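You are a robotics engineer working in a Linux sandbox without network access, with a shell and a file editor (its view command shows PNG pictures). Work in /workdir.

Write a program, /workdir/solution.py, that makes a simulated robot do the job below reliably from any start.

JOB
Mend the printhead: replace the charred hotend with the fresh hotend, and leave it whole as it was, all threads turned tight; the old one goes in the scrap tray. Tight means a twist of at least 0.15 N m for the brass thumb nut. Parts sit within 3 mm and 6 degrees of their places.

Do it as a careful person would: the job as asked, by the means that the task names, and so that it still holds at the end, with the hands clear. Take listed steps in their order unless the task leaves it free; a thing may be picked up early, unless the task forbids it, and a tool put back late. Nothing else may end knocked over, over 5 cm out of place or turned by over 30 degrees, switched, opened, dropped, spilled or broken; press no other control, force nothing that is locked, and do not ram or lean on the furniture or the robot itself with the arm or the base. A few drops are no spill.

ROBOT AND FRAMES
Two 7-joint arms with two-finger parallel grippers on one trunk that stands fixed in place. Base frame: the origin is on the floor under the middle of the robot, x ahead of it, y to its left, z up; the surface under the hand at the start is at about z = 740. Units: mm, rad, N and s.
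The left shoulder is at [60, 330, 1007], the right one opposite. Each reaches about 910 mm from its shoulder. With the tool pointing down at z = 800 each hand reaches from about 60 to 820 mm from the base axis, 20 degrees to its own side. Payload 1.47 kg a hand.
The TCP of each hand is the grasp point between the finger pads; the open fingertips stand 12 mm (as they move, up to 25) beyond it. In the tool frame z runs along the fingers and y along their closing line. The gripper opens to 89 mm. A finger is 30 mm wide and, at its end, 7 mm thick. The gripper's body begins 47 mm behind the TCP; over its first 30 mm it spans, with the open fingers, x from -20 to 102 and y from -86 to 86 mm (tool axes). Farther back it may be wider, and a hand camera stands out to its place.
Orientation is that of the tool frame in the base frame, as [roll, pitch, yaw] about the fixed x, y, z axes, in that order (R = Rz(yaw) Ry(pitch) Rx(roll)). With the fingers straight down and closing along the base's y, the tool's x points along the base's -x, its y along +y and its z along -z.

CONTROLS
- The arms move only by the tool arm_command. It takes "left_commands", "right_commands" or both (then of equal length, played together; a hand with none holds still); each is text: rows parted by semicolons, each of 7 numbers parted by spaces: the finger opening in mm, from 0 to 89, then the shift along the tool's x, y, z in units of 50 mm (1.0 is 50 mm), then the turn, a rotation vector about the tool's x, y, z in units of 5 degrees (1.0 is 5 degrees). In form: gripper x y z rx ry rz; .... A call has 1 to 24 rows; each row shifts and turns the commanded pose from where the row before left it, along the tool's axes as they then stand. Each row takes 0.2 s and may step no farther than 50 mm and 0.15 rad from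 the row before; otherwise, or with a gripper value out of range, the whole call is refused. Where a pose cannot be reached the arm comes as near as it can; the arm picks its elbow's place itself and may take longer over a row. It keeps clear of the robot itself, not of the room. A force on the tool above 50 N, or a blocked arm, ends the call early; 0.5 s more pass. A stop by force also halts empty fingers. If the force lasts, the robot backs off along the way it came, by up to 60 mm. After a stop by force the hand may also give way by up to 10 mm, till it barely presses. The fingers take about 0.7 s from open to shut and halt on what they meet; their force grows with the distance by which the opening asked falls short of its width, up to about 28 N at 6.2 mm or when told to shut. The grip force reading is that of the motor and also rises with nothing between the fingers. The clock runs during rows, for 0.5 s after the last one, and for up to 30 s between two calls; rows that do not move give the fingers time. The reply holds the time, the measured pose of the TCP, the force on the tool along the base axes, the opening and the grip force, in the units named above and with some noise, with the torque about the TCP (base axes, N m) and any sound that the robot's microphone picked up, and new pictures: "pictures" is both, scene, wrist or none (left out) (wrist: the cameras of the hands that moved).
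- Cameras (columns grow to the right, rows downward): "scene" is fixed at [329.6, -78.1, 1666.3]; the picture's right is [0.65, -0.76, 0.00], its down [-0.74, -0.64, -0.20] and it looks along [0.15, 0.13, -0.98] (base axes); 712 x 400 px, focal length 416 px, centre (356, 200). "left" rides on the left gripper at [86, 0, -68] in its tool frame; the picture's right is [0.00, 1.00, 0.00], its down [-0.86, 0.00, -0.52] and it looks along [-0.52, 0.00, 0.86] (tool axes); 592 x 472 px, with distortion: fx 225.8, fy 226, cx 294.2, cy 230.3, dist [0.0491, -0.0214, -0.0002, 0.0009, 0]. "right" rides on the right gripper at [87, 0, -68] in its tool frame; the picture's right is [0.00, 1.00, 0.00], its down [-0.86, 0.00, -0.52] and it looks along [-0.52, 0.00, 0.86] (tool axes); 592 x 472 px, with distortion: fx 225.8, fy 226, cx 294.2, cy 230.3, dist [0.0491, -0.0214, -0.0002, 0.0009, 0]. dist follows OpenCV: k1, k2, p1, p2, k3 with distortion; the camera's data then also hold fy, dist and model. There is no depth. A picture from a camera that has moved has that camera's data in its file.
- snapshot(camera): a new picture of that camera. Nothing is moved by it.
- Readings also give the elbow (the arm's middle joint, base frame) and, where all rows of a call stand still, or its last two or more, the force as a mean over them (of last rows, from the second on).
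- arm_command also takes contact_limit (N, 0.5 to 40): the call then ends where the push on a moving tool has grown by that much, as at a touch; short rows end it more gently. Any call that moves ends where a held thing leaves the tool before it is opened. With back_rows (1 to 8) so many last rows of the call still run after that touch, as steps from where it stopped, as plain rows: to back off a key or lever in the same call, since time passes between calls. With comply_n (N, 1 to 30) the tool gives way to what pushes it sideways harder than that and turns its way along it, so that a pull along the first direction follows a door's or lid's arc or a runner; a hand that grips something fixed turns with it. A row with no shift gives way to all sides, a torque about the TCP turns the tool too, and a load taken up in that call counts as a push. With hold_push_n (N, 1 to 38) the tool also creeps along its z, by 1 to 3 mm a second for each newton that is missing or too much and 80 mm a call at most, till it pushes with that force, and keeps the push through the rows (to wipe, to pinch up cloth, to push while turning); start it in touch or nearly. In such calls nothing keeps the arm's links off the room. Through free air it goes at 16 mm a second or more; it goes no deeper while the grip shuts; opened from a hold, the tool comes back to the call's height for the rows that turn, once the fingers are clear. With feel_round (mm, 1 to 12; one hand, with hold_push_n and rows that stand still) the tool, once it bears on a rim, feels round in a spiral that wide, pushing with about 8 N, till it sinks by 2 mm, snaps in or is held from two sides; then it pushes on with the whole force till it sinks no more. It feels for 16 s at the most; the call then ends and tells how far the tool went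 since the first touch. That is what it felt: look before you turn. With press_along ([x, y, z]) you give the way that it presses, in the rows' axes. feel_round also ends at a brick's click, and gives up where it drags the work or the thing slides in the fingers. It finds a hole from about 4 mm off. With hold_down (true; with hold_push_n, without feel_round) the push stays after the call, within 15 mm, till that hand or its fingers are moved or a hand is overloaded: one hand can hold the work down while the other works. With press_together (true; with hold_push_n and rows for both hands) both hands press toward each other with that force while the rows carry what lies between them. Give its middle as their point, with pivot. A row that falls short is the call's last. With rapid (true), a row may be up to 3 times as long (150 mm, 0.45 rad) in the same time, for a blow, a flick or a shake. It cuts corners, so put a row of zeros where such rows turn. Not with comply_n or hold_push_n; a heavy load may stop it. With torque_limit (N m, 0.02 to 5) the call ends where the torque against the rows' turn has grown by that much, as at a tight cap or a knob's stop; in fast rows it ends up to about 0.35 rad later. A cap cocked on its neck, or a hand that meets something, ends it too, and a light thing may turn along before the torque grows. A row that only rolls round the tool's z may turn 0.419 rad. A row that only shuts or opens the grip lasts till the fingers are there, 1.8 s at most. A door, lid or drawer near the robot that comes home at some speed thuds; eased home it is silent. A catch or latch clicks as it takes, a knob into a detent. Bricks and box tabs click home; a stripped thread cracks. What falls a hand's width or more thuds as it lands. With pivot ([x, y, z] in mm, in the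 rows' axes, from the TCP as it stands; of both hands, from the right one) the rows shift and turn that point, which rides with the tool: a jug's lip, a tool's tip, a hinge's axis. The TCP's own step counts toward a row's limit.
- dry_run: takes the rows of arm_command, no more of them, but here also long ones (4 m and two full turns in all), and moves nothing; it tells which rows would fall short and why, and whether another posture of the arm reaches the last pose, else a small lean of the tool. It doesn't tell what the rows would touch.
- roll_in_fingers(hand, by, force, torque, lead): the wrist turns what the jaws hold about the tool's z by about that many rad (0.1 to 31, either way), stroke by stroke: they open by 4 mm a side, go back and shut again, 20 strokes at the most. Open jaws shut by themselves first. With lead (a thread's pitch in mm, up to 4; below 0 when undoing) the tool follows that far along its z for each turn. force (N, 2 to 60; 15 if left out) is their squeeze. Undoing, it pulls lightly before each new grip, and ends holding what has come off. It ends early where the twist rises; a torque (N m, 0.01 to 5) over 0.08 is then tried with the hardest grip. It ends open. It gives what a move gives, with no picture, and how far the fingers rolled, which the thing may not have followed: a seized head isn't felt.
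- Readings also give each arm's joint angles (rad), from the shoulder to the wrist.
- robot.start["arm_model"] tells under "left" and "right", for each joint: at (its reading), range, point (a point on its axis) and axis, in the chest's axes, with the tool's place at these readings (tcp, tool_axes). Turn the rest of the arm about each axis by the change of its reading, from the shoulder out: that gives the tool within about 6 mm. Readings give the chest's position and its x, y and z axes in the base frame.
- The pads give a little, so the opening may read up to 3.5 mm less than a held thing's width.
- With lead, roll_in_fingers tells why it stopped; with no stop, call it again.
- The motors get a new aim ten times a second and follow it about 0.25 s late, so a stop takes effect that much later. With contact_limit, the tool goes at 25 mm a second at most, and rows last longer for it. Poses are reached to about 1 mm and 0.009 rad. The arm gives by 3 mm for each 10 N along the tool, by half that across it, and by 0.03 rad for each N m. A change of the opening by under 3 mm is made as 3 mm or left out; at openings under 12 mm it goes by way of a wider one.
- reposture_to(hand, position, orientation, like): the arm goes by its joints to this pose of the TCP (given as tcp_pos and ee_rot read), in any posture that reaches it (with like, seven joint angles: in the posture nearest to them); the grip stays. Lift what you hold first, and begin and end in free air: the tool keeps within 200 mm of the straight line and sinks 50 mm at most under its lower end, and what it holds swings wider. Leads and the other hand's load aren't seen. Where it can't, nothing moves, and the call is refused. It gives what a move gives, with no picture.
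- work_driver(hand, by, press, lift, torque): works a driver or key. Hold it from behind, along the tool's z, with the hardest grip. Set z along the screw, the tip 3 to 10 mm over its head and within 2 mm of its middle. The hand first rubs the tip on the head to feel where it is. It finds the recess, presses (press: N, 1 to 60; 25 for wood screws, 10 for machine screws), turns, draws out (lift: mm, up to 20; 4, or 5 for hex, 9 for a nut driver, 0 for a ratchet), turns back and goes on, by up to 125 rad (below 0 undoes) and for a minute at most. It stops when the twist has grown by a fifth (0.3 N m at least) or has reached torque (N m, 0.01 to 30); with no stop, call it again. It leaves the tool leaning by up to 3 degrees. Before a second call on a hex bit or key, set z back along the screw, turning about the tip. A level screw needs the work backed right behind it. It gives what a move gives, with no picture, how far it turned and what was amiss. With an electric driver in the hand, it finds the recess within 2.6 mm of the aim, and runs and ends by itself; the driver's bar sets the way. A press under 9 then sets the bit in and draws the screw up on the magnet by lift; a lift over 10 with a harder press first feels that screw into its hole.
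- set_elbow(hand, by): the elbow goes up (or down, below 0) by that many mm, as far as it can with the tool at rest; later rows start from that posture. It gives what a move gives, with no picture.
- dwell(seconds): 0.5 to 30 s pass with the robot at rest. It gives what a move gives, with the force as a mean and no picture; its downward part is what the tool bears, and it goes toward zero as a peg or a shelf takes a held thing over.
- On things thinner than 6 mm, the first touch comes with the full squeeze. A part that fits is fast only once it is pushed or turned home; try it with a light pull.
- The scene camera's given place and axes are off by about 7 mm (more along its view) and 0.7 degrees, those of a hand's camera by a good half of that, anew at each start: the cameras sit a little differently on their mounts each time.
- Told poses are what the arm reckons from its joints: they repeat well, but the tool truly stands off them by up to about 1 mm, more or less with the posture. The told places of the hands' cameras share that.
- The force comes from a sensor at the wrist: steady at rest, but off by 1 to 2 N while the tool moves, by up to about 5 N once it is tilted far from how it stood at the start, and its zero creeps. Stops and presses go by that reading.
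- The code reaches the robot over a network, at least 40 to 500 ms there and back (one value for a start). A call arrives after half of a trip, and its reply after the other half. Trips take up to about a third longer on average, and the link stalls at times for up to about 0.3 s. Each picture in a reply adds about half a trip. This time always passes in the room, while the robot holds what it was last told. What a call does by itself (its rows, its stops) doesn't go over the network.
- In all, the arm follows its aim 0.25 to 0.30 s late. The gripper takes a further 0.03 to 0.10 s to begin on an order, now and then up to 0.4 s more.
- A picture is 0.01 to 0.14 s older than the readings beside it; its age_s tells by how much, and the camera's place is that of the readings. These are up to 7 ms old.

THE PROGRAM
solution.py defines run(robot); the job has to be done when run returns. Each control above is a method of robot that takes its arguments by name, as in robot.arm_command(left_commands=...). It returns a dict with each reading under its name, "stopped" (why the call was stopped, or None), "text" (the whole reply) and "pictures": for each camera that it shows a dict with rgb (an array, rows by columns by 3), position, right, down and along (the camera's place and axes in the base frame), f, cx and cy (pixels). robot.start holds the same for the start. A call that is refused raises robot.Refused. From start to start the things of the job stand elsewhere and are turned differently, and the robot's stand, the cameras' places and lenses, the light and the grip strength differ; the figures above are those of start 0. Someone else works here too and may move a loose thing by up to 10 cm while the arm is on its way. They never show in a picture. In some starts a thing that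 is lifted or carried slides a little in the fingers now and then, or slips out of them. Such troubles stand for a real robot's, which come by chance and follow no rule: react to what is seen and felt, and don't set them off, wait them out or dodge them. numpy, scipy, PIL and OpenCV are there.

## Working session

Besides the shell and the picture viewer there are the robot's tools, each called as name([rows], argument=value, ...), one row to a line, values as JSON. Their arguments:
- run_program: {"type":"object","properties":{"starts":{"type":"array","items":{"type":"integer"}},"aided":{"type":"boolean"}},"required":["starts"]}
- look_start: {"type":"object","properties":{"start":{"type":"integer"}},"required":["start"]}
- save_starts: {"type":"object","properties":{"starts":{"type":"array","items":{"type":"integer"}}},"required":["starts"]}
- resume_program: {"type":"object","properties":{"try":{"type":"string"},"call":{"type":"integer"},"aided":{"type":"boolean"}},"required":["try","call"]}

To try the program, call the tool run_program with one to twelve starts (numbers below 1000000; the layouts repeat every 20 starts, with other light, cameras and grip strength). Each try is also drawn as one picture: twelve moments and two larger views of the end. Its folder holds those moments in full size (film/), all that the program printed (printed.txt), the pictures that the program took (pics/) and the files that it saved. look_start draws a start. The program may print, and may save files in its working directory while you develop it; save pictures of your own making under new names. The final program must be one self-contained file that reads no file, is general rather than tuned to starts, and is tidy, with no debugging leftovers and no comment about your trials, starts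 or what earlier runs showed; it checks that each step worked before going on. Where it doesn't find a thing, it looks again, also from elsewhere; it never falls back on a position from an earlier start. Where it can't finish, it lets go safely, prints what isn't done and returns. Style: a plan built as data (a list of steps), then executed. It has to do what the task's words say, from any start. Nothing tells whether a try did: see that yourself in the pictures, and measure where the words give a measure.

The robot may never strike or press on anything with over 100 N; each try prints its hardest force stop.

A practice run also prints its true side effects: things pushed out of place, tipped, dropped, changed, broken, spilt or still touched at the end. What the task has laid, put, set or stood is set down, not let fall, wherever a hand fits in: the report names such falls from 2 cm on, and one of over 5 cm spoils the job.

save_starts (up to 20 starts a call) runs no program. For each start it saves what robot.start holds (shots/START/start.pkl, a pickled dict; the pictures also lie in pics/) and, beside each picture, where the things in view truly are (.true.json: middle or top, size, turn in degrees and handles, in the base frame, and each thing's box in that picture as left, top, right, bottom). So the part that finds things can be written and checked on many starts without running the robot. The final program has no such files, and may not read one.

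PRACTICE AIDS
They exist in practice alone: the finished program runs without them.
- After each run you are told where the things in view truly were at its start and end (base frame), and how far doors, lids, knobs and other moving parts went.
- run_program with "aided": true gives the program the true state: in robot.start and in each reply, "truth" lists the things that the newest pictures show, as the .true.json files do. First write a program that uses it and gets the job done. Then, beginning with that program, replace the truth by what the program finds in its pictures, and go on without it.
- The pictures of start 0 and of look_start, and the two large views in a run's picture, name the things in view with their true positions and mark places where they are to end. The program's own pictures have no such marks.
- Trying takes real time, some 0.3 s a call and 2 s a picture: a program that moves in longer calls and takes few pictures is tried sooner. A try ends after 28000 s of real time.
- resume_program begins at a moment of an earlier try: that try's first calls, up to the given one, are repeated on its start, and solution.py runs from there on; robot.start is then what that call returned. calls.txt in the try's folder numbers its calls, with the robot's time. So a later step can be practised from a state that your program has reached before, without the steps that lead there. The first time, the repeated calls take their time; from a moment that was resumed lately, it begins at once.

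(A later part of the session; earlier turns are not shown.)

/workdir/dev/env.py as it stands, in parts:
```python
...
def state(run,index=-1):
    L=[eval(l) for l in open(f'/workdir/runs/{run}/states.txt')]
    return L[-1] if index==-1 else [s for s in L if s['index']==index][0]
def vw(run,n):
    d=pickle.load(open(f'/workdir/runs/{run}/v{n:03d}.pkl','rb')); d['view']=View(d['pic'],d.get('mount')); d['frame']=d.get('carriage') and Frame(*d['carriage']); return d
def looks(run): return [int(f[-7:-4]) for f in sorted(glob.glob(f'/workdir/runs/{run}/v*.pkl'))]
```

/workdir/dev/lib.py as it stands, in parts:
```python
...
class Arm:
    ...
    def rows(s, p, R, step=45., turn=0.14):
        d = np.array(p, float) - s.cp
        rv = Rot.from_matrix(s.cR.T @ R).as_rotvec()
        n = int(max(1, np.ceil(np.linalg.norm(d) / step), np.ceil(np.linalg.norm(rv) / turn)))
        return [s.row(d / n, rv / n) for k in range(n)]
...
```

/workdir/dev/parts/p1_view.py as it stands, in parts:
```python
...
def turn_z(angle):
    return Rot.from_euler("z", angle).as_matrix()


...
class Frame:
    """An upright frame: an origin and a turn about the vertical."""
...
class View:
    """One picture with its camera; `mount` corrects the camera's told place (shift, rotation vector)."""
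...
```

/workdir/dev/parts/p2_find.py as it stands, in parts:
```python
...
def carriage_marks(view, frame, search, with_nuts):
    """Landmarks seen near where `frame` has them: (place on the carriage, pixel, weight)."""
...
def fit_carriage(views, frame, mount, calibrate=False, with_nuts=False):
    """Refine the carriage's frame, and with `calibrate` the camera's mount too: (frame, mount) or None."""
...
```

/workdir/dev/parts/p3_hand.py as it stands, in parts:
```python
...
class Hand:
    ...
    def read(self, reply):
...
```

run_program(starts=[0,1,2,3,14,15], aided=true)

```text
start 0: the program ran to its end; ended at 234 s after 117 calls; force stops 0; side effects: none; picture: runs/009_start0/film.png
truly, at the start (base frame, mm): fresh hotend middle [492.0, -155.0, 760.0], turned -132.0 degrees; hotend clamp middle [540.0, 20.0, 783.0], turned -90.0 degrees; brass thumb nut middle [540.0, 47.0, 797.0], turned -90.0 degrees; brass thumb nut middle [540.0, -7.0, 797.0], turned -90.0 degrees; charred hotend middle [516.0, 20.0, 776.0], turned -90.0 degrees; scrap top [540.0, 210.0, 753.0], turned -90.0 degrees; scrap tray middle [540.0, 210.0, 761.0], turned -90.0 degrees; printhead carriage middle [540.0, 20.0, 776.0], turned -90.0 degrees; printhead service board middle [540.0, 20.0, 752.0], turned -90.0 degrees; printhead leaflet middle [805.0, 20.0, 873.0], turned -90.0 degrees
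truly, at the end (base frame, mm): fresh hotend middle [492.0, -155.0, 760.0], turned -132.0 degrees; hotend clamp middle [540.0, 20.0, 783.0], turned -90.0 degrees; brass thumb nut middle [520.0, 106.0, 756.0], turned 76.0 degrees; brass thumb nut middle [440.0, 104.0, 756.0], turned 151.0 degrees; charred hotend middle [516.0, 19.0, 776.0], turned -90.0 degrees; scrap top [540.0, 210.0, 753.0], turned -90.0 degrees; printhead carriage middle [540.0, 20.0, 776.0], turned -90.0 degrees; printhead service board middle [540.0, 20.0, 752.0], turned -90.0 degrees; scrap tray middle [540.0, 210.0, 761.0], turned -90.0 degrees; printhead leaflet middle [805.0, 20.0, 873.0], turned -90.0 degrees
take off the left thumb nut: the left thumb nut slipped out of the fingers

start 1: the program ran to its end; ended at 374 s after 220 calls; force stops 0; side effects: none; picture: runs/009_start1/film.png
truly, at the start (base frame, mm): fresh hotend middle [443.0, -117.0, 760.0], turned -15.0 degrees; hotend clamp middle [490.0, 20.0, 783.0], turned -90.0 degrees; brass thumb nut middle [490.0, 47.0, 797.0], turned -90.0 degrees; brass thumb nut middle [490.0, -7.0, 797.0], turned -90.0 degrees; charred hotend middle [466.0, 20.0, 776.0], turned -90.0 degrees; scrap top [490.0, 210.0, 753.0], turned -90.0 degrees; scrap tray middle [490.0, 210.0, 761.0], turned -90.0 degrees; printhead carriage middle [490.0, 20.0, 776.0], turned -90.0 degrees; printhead service board middle [490.0, 20.0, 752.0], turned -90.0 degrees; printhead leaflet middle [799.0, 33.0, 873.0], turned -92.0 degrees
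truly, at the end (base frame, mm): fresh hotend middle [466.0, 20.0, 776.0], turned -90.0 degrees; hotend clamp middle [490.0, 20.0, 783.0], turned -90.0 degrees; brass thumb nut middle [391.0, 165.0, 756.0], turned -101.0 degrees; brass thumb nut middle [387.0, 103.0, 756.0], turned -148.0 degrees; charred hotend middle [496.0, 210.0, 764.0], turned -90.0 degrees; scrap top [490.0, 210.0, 753.0], turned -90.0 degrees; printhead carriage middle [490.0, 20.0, 776.0], turned -90.0 degrees; printhead service board middle [490.0, 20.0, 752.0], turned -90.0 degrees; scrap tray middle [490.0, 210.0, 761.0], turned -90.0 degrees; printhead leaflet middle [799.0, 33.0, 873.0], turned -92.0 degrees
put the right thumb nut on its stud: the right thumb nut slipped out of the fingers

start 2: the program ran to its end; ended at 635 s after 367 calls; force stops 0; side effects: none; picture: runs/009_start2/film.png
truly, at the start (base frame, mm): fresh hotend middle [488.0, -199.0, 760.0], turned -152.0 degrees; hotend clamp middle [540.0, -30.0, 783.0], turned -90.0 degrees; brass thumb nut middle [540.0, -3.0, 797.0], turned -90.0 degrees; brass thumb nut middle [540.0, -57.0, 797.0], turned -90.0 degrees; charred hotend middle [516.0, -30.0, 776.0], turned -90.0 degrees; scrap top [540.0, 160.0, 753.0], turned -90.0 degrees; scrap tray middle [540.0, 160.0, 761.0], turned -90.0 degrees; printhead carriage middle [540.0, -30.0, 776.0], turned -90.0 degrees; printhead service board middle [540.0, -30.0, 752.0], turned -90.0 degrees
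truly, at the end (base frame, mm): fresh hotend middle [517.0, -31.0, 776.0], turned -1.0 degrees; hotend clamp middle [540.0, -30.0, 783.0], turned -90.0 degrees; brass thumb nut middle [540.0, -3.0, 797.0], turned -113.0 degrees; brass thumb nut middle [540.0, -57.0, 797.0], turned -132.0 degrees; charred hotend middle [546.0, 157.0, 764.0], turned -90.0 degrees; scrap top [540.0, 160.0, 753.0], turned -90.0 degrees; scrap tray middle [540.0, 160.0, 761.0], turned -90.0 degrees; printhead carriage middle [540.0, -30.0, 776.0], turned -90.0 degrees
seat the fresh hotend: the fingers did not get the fresh hotend
done

start 3: the program ran to its end; ended at 259 s after 146 calls; force stops 0; side effects: none; picture: runs/009_start3/film.png
truly, at the start (base frame, mm): fresh hotend middle [441.0, -250.0, 760.0], turned 134.0 degrees; hotend clamp middle [490.0, -80.0, 783.0], turned -90.0 degrees; brass thumb nut middle [490.0, -53.0, 797.0], turned -90.0 degrees; brass thumb nut middle [490.0, -107.0, 797.0], turned -90.0 degrees; charred hotend middle [466.0, -80.0, 776.0], turned -90.0 degrees; scrap top [490.0, 110.0, 753.0], turned -90.0 degrees; scrap tray middle [490.0, 110.0, 761.0], turned -90.0 degrees; printhead carriage middle [490.0, -80.0, 776.0], turned -90.0 degrees; printhead service board middle [490.0, -80.0, 752.0], turned -90.0 degrees
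truly, at the end (base frame, mm): fresh hotend middle [441.0, -250.0, 760.0], turned 134.0 degrees; hotend clamp middle [391.0, -81.0, 756.0], turned -90.0 degrees; brass thumb nut middle [391.0, 66.0, 756.0], turned -125.0 degrees; brass thumb nut middle [394.0, 5.0, 756.0], turned -122.0 degrees; charred hotend middle [464.0, -9.0, 760.0], turned 90.0 degrees; scrap top [490.0, 110.0, 753.0], turned -90.0 degrees; scrap tray middle [490.0, 110.0, 761.0], turned -90.0 degrees; printhead carriage middle [490.0, -80.0, 776.0], turned -90.0 degrees; printhead service board middle [490.0, -80.0, 752.0], turned -90.0 degrees; printhead leaflet middle [793.0, -89.0, 873.0], turned -89.0 degrees
lay the charred hotend in the scrap tray: the charred hotend slipped out of the fingers

start 14: the program ran to its end; ended at 615 s after 340 calls; force stops 0; side effects: none; picture: runs/009_start14/film.png
truly, at the start (base frame, mm): fresh hotend middle [596.0, -259.0, 760.0], turned 90.0 degrees; hotend clamp middle [640.0, -30.0, 783.0], turned -90.0 degrees; brass thumb nut middle [640.0, -3.0, 797.0], turned -90.0 degrees; brass thumb nut middle [640.0, -57.0, 797.0], turned -90.0 degrees; charred hotend middle [616.0, -30.0, 776.0], turned -90.0 degrees; scrap top [640.0, 160.0, 753.0], turned -90.0 degrees; scrap tray middle [640.0, 160.0, 761.0], turned -90.0 degrees; printhead carriage middle [640.0, -30.0, 776.0], turned -90.0 degrees; printhead service board middle [640.0, -30.0, 752.0], turned -90.0 degrees
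truly, at the end (base frame, mm): fresh hotend middle [616.0, -30.0, 776.0], turned -91.0 degrees; hotend clamp middle [640.0, -30.0, 783.0], turned -90.0 degrees; brass thumb nut middle [640.0, -3.0, 797.0], turned -104.0 degrees; brass thumb nut middle [640.0, -57.0, 797.0], turned -132.0 degrees; charred hotend middle [646.0, 157.0, 764.0], turned -90.0 degrees; scrap top [640.0, 160.0, 753.0], turned -90.0 degrees; scrap tray middle [640.0, 160.0, 761.0], turned -90.0 degrees
done

start 15: the program ran to its end; ended at 167 s after 77 calls; force stops 0; side effects: ph nut1 is still touched; picture: runs/009_start15/film.png
truly, at the start (base frame, mm): fresh hotend middle [558.0, -160.0, 760.0], turned 22.0 degrees; hotend clamp middle [590.0, 70.0, 783.0], turned -90.0 degrees; brass thumb nut middle [590.0, 97.0, 797.0], turned -90.0 degrees; brass thumb nut middle [590.0, 43.0, 797.0], turned -90.0 degrees; charred hotend middle [566.0, 70.0, 776.0], turned -90.0 degrees; scrap top [590.0, 260.0, 753.0], turned -90.0 degrees; scrap tray middle [590.0, 260.0, 761.0], turned -90.0 degrees; printhead carriage middle [590.0, 70.0, 776.0], turned -90.0 degrees; printhead service board middle [590.0, 70.0, 752.0], turned -90.0 degrees
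truly, at the end (base frame, mm): fresh hotend middle [558.0, -160.0, 760.0], turned 22.0 degrees; hotend clamp middle [590.0, 71.0, 783.0], turned -90.0 degrees; brass thumb nut middle [590.0, 98.0, 797.0], turned -90.0 degrees; brass thumb nut middle [589.0, 45.0, 803.0], turned 49.0 degrees; charred hotend middle [566.0, 71.0, 776.0], turned -90.0 degrees; scrap top [590.0, 260.0, 753.0], turned -90.0 degrees; printhead carriage middle [590.0, 71.0, 777.0], turned -90.0 degrees; printhead service board middle [590.0, 70.0, 752.0], turned -90.0 degrees; scrap tray middle [590.0, 260.0, 761.0], turned -90.0 degrees; printhead leaflet middle [855.0, 70.0, 873.0], turned -90.0 degrees
take off the right thumb nut: the right thumb nut does not come off
```

```bash
cd /workdir/runs; for s in 1 2 14; do echo "== $s"; grep -E "^# (insert|held|seated|hotend top|clamp top|TROUBLE)" 009_start$s/log.txt | cut -c3-130; done; for s in 0 1 3; do echo "== slip $s"; tail -6 009_start$s/log.txt | grep -v look | cut -c1-150; done; echo == 15; sed -n '/STEP 2/,$p' 009_start15/log.txt | grep -v look | cut -c1-100 | tail -28
```

```text
== 1
held hotend [-0.95  1.3   0.  ] -0.859 0.687 [ 1.35  1.17 -3.25] -0.344 0.753
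insert fresh hotend (0.0, 0.0) True [-0.08  0.1   5.7 ]
insert fresh hotend (0.0, 0.0) True [-0.08 -0.    0.6 ]
seated hotend [-24.3  -0.   27. ] 0.057 0.636
hotend top -1.9
held clamp [-0.15 -0.7   9.2 ] 0.199
insert clamp (0.0, 0.0) True [-0.23  0.16 24.9 ]
insert clamp (0.0, 0.0) True [-0.13  0.26  0.9 ]
clamp top -0.7
TROUBLE the right thumb nut slipped out of the fingers
== 2
TROUBLE the fingers did not get the fresh hotend
held hotend [0.3  0.85 0.  ] 0.401 0.677 [ 2.45  0.87 -2.55] -0.344 0.719
insert fresh hotend (0.0, 0.0) True [-0.38 -0.14  0.3 ]
seated hotend [-26.15  -0.05  27.  ] 0.057 0.658
hotend top -1.5
held clamp [-0.41 -1.53  9.2 ] 0.847
insert clamp (0.0, 0.0) True [-0.31  0.29 25.3 ]
insert clamp (0.0, 0.0) True [ 0.49 -0.01 24.6 ]
insert clamp (np.float64(0.9), np.float64(0.0)) True [1.19 0.   2.  ]
clamp top -0.5
held nut [ -0.75   1.05 -14.9 ] 0.974
insert right thumb nut (0.0, 0.0) True [-0.26 -0.15 -1.2 ]
seated after 37.701 -0.15
held nut [ -0.38  -0.06 -13.  ] 0.958
insert left thumb nut (0.0, 0.0) True [-0.15  0.48  5.2 ]
insert left thumb nut (0.0, 0.0) True [ 0.25  0.17 -1.  ]
seated after 37.534 -0.05
== 14
held hotend [ 0.65 -2.25  0.  ] 1.146 0.692 [ 0.55 -2.25  0.1 ] -0.688 0.696
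insert fresh hotend (0.0, 0.0) True [-0.1  -0.67 -0.1 ]
seated hotend [-26.65  -0.25  27.  ] 0.057 0.644
hotend top -1.3
held clamp [-0.3   0.65 10.  ] -0.459
insert clamp (0.0, 0.0) True [-0.08  0.22 24.8 ]
insert clamp (0.0, 0.0) True [-0.18  0.52  0.1 ]
clamp top -0.2
held nut [ -0.49  -0.93 -14.2 ] 0.944
insert right thumb nut (0.0, 0.0) True [-0.23  0.13 -1.3 ]
seated after 37.707 -0.13
held nut [ -0.75   0.32 -13.9 ] 0.958
insert left thumb nut (0.0, 0.0) True [-0.07 -0.03 -1.2 ]
seated after 37.597 -0.1
== slip 0
113 225.4 l 1 g0 [539.8, 46.6, 824.5] y-43.2 j-2.66 F [0.8, -0.5, 0.2] T -0.03 o 24.4
114 228.9 l 14 g0 [539.8, 46.3, 824.8] y-76.3 j2.79 F [0.1, -0.4, 2.8] T -0.01 o 24.4
115 230.1 l 2 g0 [539.9, 47.0, 827.0] y-76.6 j2.78 F [0.8, 0.0, -0.4] T -0.02 o 24.4
116 231.2 l 2 g0 [540.0, 47.4, 839.4] y-76.6 j2.77 F [0.6, 0.1, -0.8] T -0.02 o 24.4
117 233.5 l 12 g0 [491.6, 100.8, 839.4] y-179.9 j1.12 F [0.6, 0.2, -0.3] T 0.0 o 0.0 stopped in row 9 (left hand): the held thing left the tool; the c
# TROUBLE the left thumb nut slipped out of the fingers
== slip 1
216 369.1 r 1 g36 [387.2, 103.4, 797.8] y179.8 j1.58 F [-0.5, -0.1, 0.8] T 0.0 o 36.1
217 370.1 r 1 g36 [387.1, 103.2, 795.7] y-179.8 j1.57 F [-0.7, -0.6, 0.0] T 0.0 o 36.1
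218 371.9 r 5 g36 [386.6, 103.2, 778.2] y-179.9 j1.60 F [-0.5, 0.0, 0.7] T 0.0 o 36.1 contact_limit=3.0
219 373.0 r 1 g0 [386.7, 103.1, 778.1] y-179.9 j1.60 F [-0.8, 0.0, 0.8] T 0.01 o 24.8
220 374.3 r 7 g0 [386.1, 103.5, 814.2] y-179.9 j1.58 F [-0.8, 0.0, 0.4] T 0.01 o 0.0 stopped in row 5 (right hand): the held thing left the tool; the 
# TROUBLE the right thumb nut slipped out of the fingers
== slip 3
142 252.0 l 1 g27 [437.3, -79.4, 812.0] y179.6 j0.23 F [-0.1, -0.2, 0.3] T 0.0 o 26.8
143 253.6 l 5 g27 [436.9, -79.3, 793.7] y179.6 j0.22 F [-0.2, -0.3, 0.3] T 0.0 o 26.8 contact_limit=3.0
144 254.8 l 1 g0 [437.0, -79.3, 793.8] y179.6 j0.22 F [-0.2, -0.3, 0.4] T 0.0 o 15.1
145 256.5 l 5 g0 [437.1, -78.8, 838.7] y179.6 j0.25 F [-0.1, -0.5, -0.2] T 0.0 o 15.1
146 258.6 l 8 g0 [466.6, 103.8, 837.8] y179.8 j-0.13 F [0.1, -1.1, -0.1] T 0.01 o 0.0 stopped in row 8 (left hand): the held thing left the tool; the 
# TROUBLE the charred hotend slipped out of the fingers
== 15
51 107.5 r 14 g0 [591.5, 43.8, 823.6] y-6.9 j-2.75 F [0.9, -8.1, 1.6] T 0.02 o 24.5
52 108.7 r 2 g0 [591.2, 43.9, 824.8] y-6.8 j-2.75 F [2.1, -6.2, -1.2] T 0.02 o 24.5
53 110.7 r 1 g36 [591.2, 43.6, 825.0] y-6.8 j-2.75 F [-0.3, 0.0, 0.2] T 0.01 o 35.6
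54 114.5 r 15 g36 [588.3, 48.5, 826.0] y26.6 j2.77 F [1.8, -1.7, 0.7] T 0.03 o 36.0
55 115.9 r 1 g0 [590.6, 43.9, 826.5] y26.2 j2.77 F [3.1, -8.0, 2.4] T 0.0 o 24.8
56 119.4 r 14 g0 [590.7, 43.9, 826.4] y-7.2 j-2.75 F [1.8, -8.0, 2.8] T 0.01 o 24.8
57 120.6 r 2 g0 [590.7, 44.5, 827.3] y-7.2 j-2.74 F [3.5, -7.0, -0.9] T 0.01 o 24.8
58 122.6 r 1 g36 [590.7, 44.0, 826.9] y-7.2 j-2.74 F [-0.2, 0.2, 0.0] T 0.01 o 35.6
59 126.3 r 15 g36 [588.2, 48.6, 826.7] y26.6 j2.77 F [1.4, -2.4, 1.3] T 0.02 o 36.0
60 127.5 r 1 g0 [590.5, 43.8, 827.0] y26.1 j2.77 F [3.9, -7.9, 2.4] T 0.02 o 24.8
61 131.3 r 14 g0 [590.6, 43.6, 826.9] y-7.1 j-2.76 F [1.6, -9.1, 2.9] T 0.02 o 24.8
62 132.5 r 2 g0 [590.7, 44.0, 828.4] y-7.0 j-2.76 F [3.9, -7.3, -0.4] T 0.02 o 24.8
63 134.5 r 1 g36 [590.6, 43.6, 827.9] y-7.1 j-2.75 F [0.3, -0.6, 0.3] T 0.01 o 35.6
64 138.2 r 15 g36 [588.5, 48.5, 826.3] y26.4 j2.77 F [1.5, -2.2, 1.6] T 0.02 o 36.0
65 139.6 r 1 g0 [590.9, 43.8, 826.8] y26.0 j2.77 F [3.5, -7.9, 3.1] T 0.01 o 24.8
66 143.2 r 14 g0 [590.7, 43.6, 826.7] y-7.6 j-2.75 F [1.7, -8.2, 3.0] T 0.01 o 24.8
67 144.3 r 2 g0 [590.6, 44.0, 827.3] y-7.6 j-2.75 F [3.6, -7.2, -0.4] T 0.02 o 24.8
68 146.0 r 1 g36 [590.3, 44.5, 827.9] y-7.7 j-2.74 F [-0.1, -0.3, 0.4] T 0.01 o 35.6
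69 149.8 r 15 g36 [588.1, 48.9, 826.5] y27.1 j2.76 F [0.8, -2.9, 2.0] T 0.01 o 36.3
70 150.9 r 1 g0 [590.4, 44.0, 826.8] y27.0 j2.76 F [2.4, -8.2, 2.3] T 0.01 o 24.8
71 154.5 r 14 g0 [590.3, 43.6, 826.7] y-6.7 j-2.77 F [1.8, -8.1, 3.0] T 0.02 o 24.8
72 155.7 r 2 g0 [590.2, 43.7, 827.3] y-6.6 j-2.77 F [2.9, -6.6, -0.7] T 0.02 o 24.8
73 157.2 r 1 g36 [590.1, 43.3, 827.8] y-6.8 j-2.77 F [0.0, -0.3, 0.5] T 0.01 o 35.6
74 161.0 r 15 g36 [588.7, 49.3, 826.6] y26.8 j2.77 F [1.9, -3.0, 1.9] T 0.02 o 36.3
75 162.4 r 1 g0 [591.2, 44.3, 826.8] y26.5 j2.77 F [4.0, -8.0, 2.4] T 0.01 o 24.8
76 165.9 r 14 g0 [590.8, 43.8, 826.6] y-7.2 j-2.77 F [0.3, -8.3, 3.5] T 0.01 o 24.5
77 167.1 r 2 g0 [590.5, 44.3, 827.9] y-7.1 j-2.77 F [2.9, -7.5, -0.4] T 0.01 o 24.5
# TROUBLE the right thumb nut does not come off
```

```bash
cd /workdir/runs; sed -n '/STEP 12/,/STEP 13/p' 009_start2/log.txt | cut -c1-140 | grep -v "g36"; echo; for s in 2 14; do sed -n '/STEP 15/,/STEP 16/p' 009_start$s/log.txt | cut -c1-120 | tail -9; done
```

```text
# STEP 12 tighten the right thumb nut after call 241 t 407.4
244 411.6 r 1 g0 [540.6, -58.3, 824.5] y-29.1 j-2.84 F [1.6, 2.1, 0.3] T 0.02 o 24.8
245 412.5 r 1 g0 [540.6, -58.3, 824.5] y-29.1 j-2.84 F [0.3, 2.3, 3.6] T 0.02 o 24.8
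246 416.4 r 14 g0 [540.9, -57.6, 823.8] y4.1 j2.84 F [1.1, 2.9, 1.8] T 0.03 o 24.8 torque_limit=0.08
249 422.3 r 1 g0 [540.7, -57.9, 823.9] y-29.0 j-2.83 F [1.7, 2.3, 0.1] T 0.04 o 24.8
250 423.2 r 1 g0 [540.7, -58.0, 823.9] y-29.0 j-2.83 F [1.0, 2.5, 1.9] T 0.03 o 24.8
251 427.1 r 14 g0 [540.4, -57.6, 823.2] y4.2 j2.84 F [1.1, 2.6, 1.9] T 0.02 o 24.8 torque_limit=0.08
254 433.2 r 1 g0 [540.6, -58.2, 822.7] y-29.3 j-2.83 F [1.3, 2.0, 0.6] T 0.03 o 24.8
255 434.1 r 1 g0 [540.6, -58.2, 822.7] y-29.2 j-2.83 F [0.9, 2.7, 2.3] T 0.03 o 24.8
256 438.0 r 14 g0 [540.5, -57.6, 821.9] y3.8 j2.85 F [1.7, 2.6, 0.4] T 0.03 o 24.8 torque_limit=0.08
259 444.2 r 1 g0 [540.8, -58.0, 821.8] y-29.3 j-2.83 F [1.5, 2.3, 0.3] T 0.02 o 24.8
260 445.1 r 1 g0 [540.8, -57.9, 821.8] y-29.3 j-2.83 F [-0.7, 0.9, 2.3] T 0.02 o 24.8
261 449.4 r 14 g0 [540.8, -57.6, 820.9] y3.9 j2.85 F [1.4, 2.8, 0.9] T 0.03 o 24.8 torque_limit=0.08
264 455.2 r 1 g0 [540.6, -58.2, 820.3] y-29.5 j-2.83 F [0.9, 1.1, 0.3] T 0.02 o 24.8
265 456.2 r 1 g0 [540.6, -58.2, 820.3] y-29.5 j-2.83 F [-0.3, 0.6, 2.5] T 0.02 o 24.8
266 460.1 r 14 g0 [541.0, -57.7, 819.5] y3.8 j2.85 F [1.8, 2.1, 0.6] T 0.03 o 24.8 torque_limit=0.08
269 465.9 r 1 g0 [540.5, -58.0, 819.4] y-29.0 j-2.84 F [0.3, 1.4, 0.5] T 0.02 o 24.8
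270 466.8 r 1 g0 [540.5, -58.0, 819.4] y-29.0 j-2.84 F [-1.1, 0.6, 2.6] T 0.04 o 24.8
271 470.5 r 14 g0 [540.5, -57.7, 818.6] y4.1 j2.84 F [1.4, 2.4, 0.6] T 0.04 o 24.8 torque_limit=0.08
274 476.4 r 1 g0 [540.2, -57.9, 819.7] y-29.1 j-2.84 F [1.1, 0.9, 0.4] T 0.02 o 24.8
275 477.3 r 1 g0 [540.3, -57.9, 819.7] y-29.1 j-2.84 F [-0.3, 0.5, 2.7] T 0.03 o 24.8
276 482.8 r 24 g0 [539.7, -57.6, 819.0] y139.7 j0.48 F [-1.5, 2.6, 3.3] T 0.06 o 24.8 torque_limit=0.08
277 483.9 r 17 g0 [539.9, -57.8, 819.0] y130.1 j0.65 F [1.3, 1.0, 0.6] T -0.13 o 24.8 torque_limit=0.08 stopped in row 3 (right hand): the t
# seated after 37.701 -0.15
278 485.0 r 2 g0 [539.9, -57.7, 819.0] y128.5 j0.68 F [0.2, 0.3, 0.9] T 0.16 o 24.8
279 486.1 r 2 g0 [539.9, -57.7, 819.0] y126.2 j0.72 F [-0.2, -0.1, 0.5] T 0.15 o 24.8
280 487.2 r 2 g0 [539.9, -57.7, 819.0] y123.7 j0.76 F [-0.5, 0.2, 0.4] T 0.19 o 24.8
281 488.3 r 2 g0 [539.9, -57.7, 819.0] y121.5 j0.80 F [0.0, -0.1, 0.4] T 0.23 o 24.8
282 489.4 r 2 g0 [539.9, -57.6, 819.0] y119.3 j0.84 F [-0.3, -0.3, 0.5] T 0.18 o 24.8
283 490.5 r 2 g0 [539.9, -57.6, 819.0] y116.9 j0.88 F [-0.2, 0.0, 0.5] T 0.19 o 24.8
284 491.6 r 2 g0 [539.9, -57.6, 818.9] y114.5 j0.92 F [0.8, 0.1, 0.3] T 0.15 o 24.8
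285 492.7 r 2 g0 [539.9, -57.6, 818.9] y112.1 j0.96 F [0.3, -0.1, 0.2] T 0.18 o 24.8
286 493.8 r 2 g0 [539.9, -57.6, 818.9] y109.8 j1.00 F [0.1, -0.4, 0.4] T 0.14 o 24.8
287 494.9 r 2 g0 [539.9, -57.5, 818.9] y107.8 j1.04 F [0.1, 0.0, 0.4] T 0.22 o 24.4
288 496.0 r 2 g0 [539.9, -57.4, 818.9] y105.6 j1.08 F [0.4, 0.2, 0.3] T 0.22 o 24.4
289 497.1 r 2 g0 [539.9, -57.4, 818.9] y103.2 j1.12 F [0.5, 0.1, 0.2] T 0.24 o 24.4
# STEP 13 clear the right hand after call 291 t 499.4

358 623.0 l 2 g0 [540.7, -3.8, 818.7] y108.7 j-0.63 F [0.0, 0.3, 0.4] T 0.13 o 24.8
359 624.0 l 2 g0 [540.7, -3.8, 818.7] y106.5 j-0.66 F [-0.2, -0.2, 0.2] T 0.09 o 24.4
360 625.1 l 2 g0 [540.6, -3.7, 818.7] y104.1 j-0.70 F [-0.4, 0.0, 0.5] T 0.17 o 24.4
361 626.2 l 2 g0 [540.6, -3.7, 818.7] y102.0 j-0.73 F [-0.4, 0.1, -0.1] T 0.25 o 24.8
362 627.3 l 2 g0 [540.6, -3.7, 818.7] y99.7 j-0.77 F [-1.0, 0.7, 0.6] T 0.19 o 24.8
363 628.4 l 2 g0 [540.6, -3.7, 818.7] y97.5 j-0.81 F [-1.0, 0.6, 0.7] T 0.17 o 24.8
364 629.5 l 1 g36 [540.5, -3.7, 818.7] y97.0 j-0.81 F [0.1, 0.1, 0.0] T 0.0 o 35.6
365 630.6 l 2 g36 [540.5, -3.9, 839.5] y97.0 j-0.81 F [-0.1, 0.1, 0.2] T 0.0 o 35.6
# STEP 16 clear the left hand after call 365 t 630.6
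331 602.6 l 2 g0 [639.4, -2.6, 818.7] y96.7 j-0.65 F [-1.3, 0.3, 0.5] T 0.09 o 24.8
332 603.7 l 2 g0 [639.4, -2.7, 818.7] y94.5 j-0.68 F [-1.0, -0.1, -0.1] T 0.18 o 24.8
333 604.8 l 2 g0 [639.4, -2.7, 818.7] y92.5 j-0.72 F [-0.9, -0.5, 0.0] T 0.2 o 24.4
334 606.0 l 2 g0 [639.4, -2.6, 818.7] y90.2 j-0.76 F [-2.0, 0.2, 0.9] T 0.16 o 24.4
335 607.1 l 2 g0 [639.4, -2.6, 818.7] y87.7 j-0.80 F [-0.9, -0.4, 0.1] T 0.22 o 24.4
336 608.2 l 2 g0 [639.4, -2.6, 818.7] y85.5 j-0.83 F [-0.3, -1.2, -0.2] T 0.25 o 24.4
337 609.3 l 1 g36 [639.4, -2.7, 818.6] y84.9 j-0.84 F [-1.1, -0.4, 0.2] T 0.0 o 35.6
338 610.4 l 2 g36 [639.5, -3.2, 840.4] y84.9 j-0.85 F [-1.2, -0.3, 0.1] T -0.01 o 35.6
# STEP 16 clear the left hand after call 338 t 610.4
```

```bash
cd /workdir/dev; cat > /tmp/t1.py <<'E'
exec(open('/workdir/dev/env.py').read())
for s in (15,2,14):
    run=f'009_start{s}'; L=looks(run); st=state(run,2)['hands']['right']; m=np.array(st['mount']); fr=Frame(*st['carriage'])
    print(s,m[:3],np.degrees(m[3:]),fr.origin,np.degrees(fr.yaw))
    for n in L[:8]:
        d=vw(run,n); v=View(d['pic'],m); r=fit_carriage([v],fr,m)
        print('  ',n,d['tcp'],round(np.degrees(d['yaw'])),len(carriage_marks(v,fr,4,True)),r and (r[0].origin-fr.origin)[:2],'cam in tool',(np.array(d['pic']['position'])-d['tcp'])@d['axes'],d['pic']['age_s'])
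E
python3 /tmp/t1.py; sed -n '/STEP 2/,$p' ../runs/009_start15/log.txt | grep -v look | cut -c1-100 | head -16
```

```text
15 [2.37 4.18 0.41] [-0.26  0.2   0.1 ] [590.25  71.47 749.1 ] 0.2624615270821954
   2 [ 434.7 -158.7 1063.2] 0 7 [-0.92  0.36] cam in tool [ 86.07   1.65 -67.97] 0.114
   4 [594.6  62.3 919.6] -11 8 [-0.48 -0.22] cam in tool [ 86.53   1.73 -67.81] 0.125
   6 [622.9  63.7 850.7] -12 8 [-0.08 -0.02] cam in tool [ 86.7    1.68 -68.05] 0.112
   8 [593.   45.2 849.2] -101 8 [-0.28  0.05] cam in tool [ 88.21   0.16 -68.08] 0.103
   10 [574.8  73.  851.7] -192 8 [ 0.42 -0.36] cam in tool [ 86.08  -3.14 -67.75] 0.099
   12 [602.4  94.3 850.9] -281 8 [0.14 0.51] cam in tool [ 85.39  -0.77 -67.6 ] 0.125
   17 [560.2 112.3 918.3] -11 8 [-0.08 -0.1 ] cam in tool [ 86.35   1.59 -67.8 ] 0.119
   19 [569.7  72.7 854.1] -180 8 [ 0.14 -0.24] cam in tool [ 87.4   -0.43 -67.7 ] 0.117
2 [-3.34 -2.32  1.74] [-0.26  0.12  0.12] [540.31 -31.39 749.2 ] 0.13193914615139068
   2 [ 407.7 -218.7 1058.4] 0 8 [-0.13 -0.75] cam in tool [ 85.77  -0.91 -67.57] 0.036
   4 [553.3 -31.  918.6] -11 8 [ 0.23 -0.29] cam in tool [ 85.43  -1.52 -68.07] 0.03
   6 [582.  -34.8 851. ] -11 8 [-0.34  0.02] cam in tool [ 86.19  -0.53 -67.56] 0.048
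   8 [552.1 -52.9 851.8] -102 7 [ 0.03 -0.2 ] cam in tool [ 84.91   1.32 -67.78] 0.035
   10 [532.6 -25.1 850.3] -192 7 [0.09 0.  ] cam in tool [ 86.82   0.1  -67.35] 0.023
   12 [562.4  -3.6 851.5] -281 8 [0.12 0.11] cam in tool [ 88.23  -0.97 -67.4 ] 0.043
   17 [510.6  10.3 918.9] -22 8 [ 0.25 -0.2 ] cam in tool [ 85.79  -0.9  -67.83] 0.035
   19 [520.5 -31.2 854.7] -180 7 [-0.06  0.09] cam in tool [ 86.9    1.03 -67.7 ] 0.02
14 [ 3.62 -3.64 -4.69] [ 0.21 -0.16 -0.13] [639.45 -28.87 749.5 ] 0.2682482774593553
   2 [ 422.9 -187.6 1079.3] 0 8 [-0.89  1.53] cam in tool [ 87.4    1.31 -67.7 ] 0.028
   4 [656.7 -31.7 919.3] -11 8 [ 0.01 -0.34] cam in tool [ 87.1    0.21 -66.9 ] 0.04
   6 [683.7 -37.7 850.7] -11 8 [0.12 0.09] cam in tool [ 87.49   1.12 -67.72] 0.031
   8 [654.7 -58.9 851.3] -101 8 [-0.04  0.  ] cam in tool [ 87.94  -1.16 -67.93] 0.046
   10 [635.8 -28.4 851. ] -191 6 [-0.01  0.02] cam in tool [ 85.74  -1.23 -67.7 ] 0.028
   12 [664.2  -8.7 850.2] -282 8 [-0.01 -0.13] cam in tool [ 86.61   0.01 -67.27] 0.033
   17 [609.7  13.5 920. ] -19 8 [-0.14  0.2 ] cam in tool [ 87.45   1.01 -67.8 ] 0.025
   19 [620.  -29.1 853.4] -180 7 [-0.2  -0.14] cam in tool [ 86.04  -1.03 -67.83] 0.044
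# STEP 2 take off the right thumb nut after call 15 t 24.3
16 28.8 r 11 g89 [560.2, 112.3, 918.3] y-11.2 j-2.47 F [0.2, -0.2, 0.0] T 0.0 o 88.7
18 31.9 r 10 g89 [569.7, 72.7, 854.1] y-179.6 j0.21 F [0.1, 0.7, 0.4] T -0.01 o 88.7
20 33.9 r 1 g36 [590.7, 42.9, 848.3] y-180.0 j0.17 F [0.5, -0.4, 0.2] T 0.0 o 36.0
21 36.2 r 8 g36 [590.6, 44.5, 843.5] y26.7 j2.78 F [0.5, 0.0, 0.2] T 0.01 o 36.0
22 37.2 r 1 g36 [591.0, 44.3, 841.4] y26.3 j2.79 F [0.4, 0.1, 0.4] T 0.0 o 36.0
23 38.2 r 1 g36 [590.8, 44.6, 838.2] y26.3 j2.78 F [0.4, -0.2, 0.1] T 0.0 o 36.0
24 39.1 r 1 g36 [590.5, 44.2, 836.0] y26.3 j2.79 F [0.0, -0.1, 0.1] T 0.0 o 36.0
25 40.9 r 5 g36 [590.5, 44.4, 818.4] y26.3 j2.78 F [0.3, -0.6, 0.3] T 0.0 o 36.0 contact_limit=3.0
26 42.9 r 1 g0 [590.7, 43.8, 818.4] y26.2 j2.78 F [1.6, -2.2, 0.3] T 0.06 o 24.8
27 46.4 r 14 g0 [590.7, 43.0, 818.6] y-7.0 j-2.73 F [1.4, -3.5, 0.3] T -0.02 o 24.8
28 48.0 r 1 g36 [589.8, 44.9, 818.6] y-6.9 j-2.72 F [-0.1, -0.1, 0.2] T 0.0 o 35.6
29 51.8 r 15 g36 [590.2, 44.1, 818.9] y26.1 j2.78 F [0.1, -0.2, 0.0] T 0.0 o 35.6
30 53.1 r 1 g0 [590.6, 43.3, 818.9] y26.1 j2.78 F [1.3, -2.6, 0.2] T -0.02 o 24.8
31 56.7 r 14 g0 [590.6, 43.0, 819.4] y-6.9 j-2.73 F [-0.8, -3.9, 0.5] T -0.02 o 24.8
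32 58.3 r 1 g36 [590.4, 43.4, 819.3] y-6.7 j-2.74 F [0.2, -0.2, 0.2] T 0.0 o 35.6
```

```bash
cd /workdir/dev; cat > /tmp/t1.py <<'E'
exec(open('/workdir/dev/env.py').read())
for s in (15,2,14,1):
    run=f'009_start{s}'; L=looks(run); rows=[]
    for n in L:
        d=vw(run,n)
        if 'tcp' not in d: continue
        A=np.array([d['pic'][k] for k in ('right','down','along')]).T
        rel=d['axes'].T@A
        if not rows: rel0=rel
        rv=np.degrees(Rot.from_matrix(rel@rel0.T).as_rotvec())
        p=(np.array(d['pic']['position'])-d['tcp'])@d['axes']
        rows.append((n,d['tcp'],np.degrees(d['yaw']),d['axes']@(p-[86.5,0,-67.8]),d['axes']@rv, np.degrees(Rot.from_matrix(d['axes']@(turn_z(d['yaw'])@np.diag([-1,1,-1])).T).as_rotvec())))
    print(s)
    for r in rows[:8]+[r for r in rows[8:] if r[2]<0][:6]: print('  ',r[0],r[1].round(),round(r[2]),'dpos(base)',r[3].round(1),'drot(base)',r[4],'tilt',r[5][:2])
E
python3 /tmp/t1.py | head -42
```

```text
15
   2 [ 435. -159. 1063.] 0 dpos(base) [0.4 1.7 0.2] drot(base) [ 0. -0. -0.] tilt [-0.09 -0.11]
   4 [595.  62. 920.] -11 dpos(base) [0.3 1.7 0. ] drot(base) [-0.01  0.03  0.05] tilt [0.1  0.04]
   6 [623.  64. 851.] -12 dpos(base) [0.2 1.7 0.3] drot(base) [-0.02 -0.15  0.07] tilt [0.14 0.21]
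   8 [593.  45. 849.] -101 dpos(base) [0.5 1.6 0.3] drot(base) [ 0.05 -0.03 -0.02] tilt [-0.13 -0.07]
   10 [575.  73. 852.] -192 dpos(base) [ 0.2  3.2 -0.1] drot(base) [0.18 0.03 0.16] tilt [-0.34 -0.05]
   12 [602.  94. 851.] -281 dpos(base) [ 1.   0.9 -0.2] drot(base) [ 0.21 -0.09  0.09] tilt [0.04 0.2 ]
   17 [560. 112. 918.] -11 dpos(base) [0.5 1.5 0. ] drot(base) [-0.03 -0.03 -0.06] tilt [ 0.03 -0.01]
   19 [570.  73. 854.] -180 dpos(base) [ 0.9  0.4 -0.1] drot(base) [-0.02 -0.05 -0.1 ] tilt [0.21 0.  ]
2
   2 [ 408. -219. 1058.] 0 dpos(base) [ 0.7 -0.9 -0.2] drot(base) [-0.  0. -0.] tilt [-0.03 -0.11]
   4 [553. -31. 919.] -11 dpos(base) [ 0.7 -1.7  0.3] drot(base) [ 0.05 -0.11  0.03] tilt [-0.03  0.3 ]
   6 [582. -35. 851.] -11 dpos(base) [ 0.2 -0.6 -0.2] drot(base) [-0.07 -0.13  0.02] tilt [-0.01 -0.17]
   8 [552. -53. 852.] -102 dpos(base) [ 1.  -1.8 -0. ] drot(base) [-0.31  0.02  0.04] tilt [ 0.29 -0.02]
   10 [533. -25. 850.] -192 dpos(base) [ 0.3 -0.2 -0.4] drot(base) [-0.05  0.25  0.18] tilt [-0.47 -0.14]
   12 [562.  -4. 852.] -281 dpos(base) [ 0.6 -1.9 -0.4] drot(base) [0.11 0.07 0.03] tilt [0.02 0.09]
   17 [511.  10. 919.] -22 dpos(base) [ 0.3 -1.1  0. ] drot(base) [-0.07  0.    0.06] tilt [0.08 0.09]
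   19 [520. -31. 855.] -180 dpos(base) [ 0.4 -1.  -0.1] drot(base) [-0.14  0.12  0.04] tilt [0.21 0.  ]
   153 [ 540. -206.  899.] -370 dpos(base) [ 0.5 -1.   0. ] drot(base) [-0.08 -0.03  0.03] tilt [ 0.03 -0.01]
   155 [ 459. -149.  839.] -241 dpos(base) [ 0.4 -1.6 -0.1] drot(base) [-0.01  0.23  0.02] tilt [-0.08 -0.08]
   165 [ 508. -204.  898.] -371 dpos(base) [ 0.7 -1.3  0.1] drot(base) [-0.07 -0.04  0.04] tilt [0.13 0.21]
   167 [ 450. -208.  839.] -247 dpos(base) [ 0.6 -1.1  0.1] drot(base) [-0.05  0.14  0.09] tilt [-0.01  0.02]
   176 [515. -32. 839.] -180 dpos(base) [ 0.2 -0.8  0.1] drot(base) [-0.18  0.19  0.04] tilt [ 0.21 -0.23]
   185 [489. -31. 839.] -180 dpos(base) [ 0.3 -0.9  0.1] drot(base) [-0.17  0.17  0.05] tilt [0.21 0.17]
14
   2 [ 423. -188. 1079.] 0 dpos(base) [-0.9  1.3 -0.1] drot(base) [ 0. -0. -0.] tilt [-0.03  0.  ]
   4 [657. -32. 919.] -11 dpos(base) [-0.5  0.3 -0.9] drot(base) [ 0.04  0.11 -0.1 ] tilt [-0.03  0.01]
   6 [684. -38. 851.] -11 dpos(base) [-0.7  1.3 -0.1] drot(base) [-0.   -0.08 -0.07] tilt [0.11 0.09]
   8 [655. -59. 851.] -101 dpos(base) [-0.9  1.6  0.1] drot(base) [-0.06  0.11  0.03] tilt [ 0.07 -0.22]
   10 [636. -28. 851.] -191 dpos(base) [-0.5  1.4 -0.1] drot(base) [-0.02  0.   -0.04] tilt [-0.03  0.01]
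   12 [664.  -9. 850.] -282 dpos(base) [-0.  -0.1 -0.5] drot(base) [ 0.05 -0.   -0.08] tilt [-0.26  0.15]
   17 [610.  14. 920.] -19 dpos(base) [-0.6  1.3  0. ] drot(base) [0.11 0.01 0.01] tilt [-0.03  0.01]
   19 [620. -29. 853.] -180 dpos(base) [-0.5  1.   0. ] drot(base) [-0.03  0.06 -0.05] tilt [-0.03 -0.11]
   152 [ 639. -203.  899.] -371 dpos(base) [-1.1  1.9  0.2] drot(base) [ 0.   -0.1   0.13] tilt [-0.07  0.13]
   154 [ 656. -257.  840.] -359 dpos(base) [-0.8  1.8 -0.1] drot(base) [-0.02 -0.05 -0.11] tilt [-0.09  0.23]
   163 [614. -28. 841.] -180 dpos(base) [-0.5  1.7 -0. ] drot(base) [-0.01  0.    0.01] tilt [0.49 0.12]
   172 [588. -31. 839.] -181 dpos(base) [-0.2  0.9  0. ] drot(base) [-0.03  0.02  0.01] tilt [-0.21 -0.11]
   178 [518. -32. 840.] -180 dpos(base) [-0.6  1.6 -0.1] drot(base) [-0.08 -0.04  0.03] tilt [ 0.03 -0.11]
   187 [640. -29. 839.] -180 dpos(base) [-0.3  0.7  0.3] drot(base) [-0.02 -0.01 -0.05] tilt [-0.26  0.11]
1
   2 [ 445. -127. 1056.] 0 dpos(base) [-1.2 -0.8  0.1] drot(base) [-0. -0. -0.] tilt [-0.02 -0.  ]
   4 [503.  14. 920.] -11 dpos(base) [-1.2 -0.6  0. ] drot(base) [-0.13  0.03 -0.03] tilt [0.06 0.11]
```

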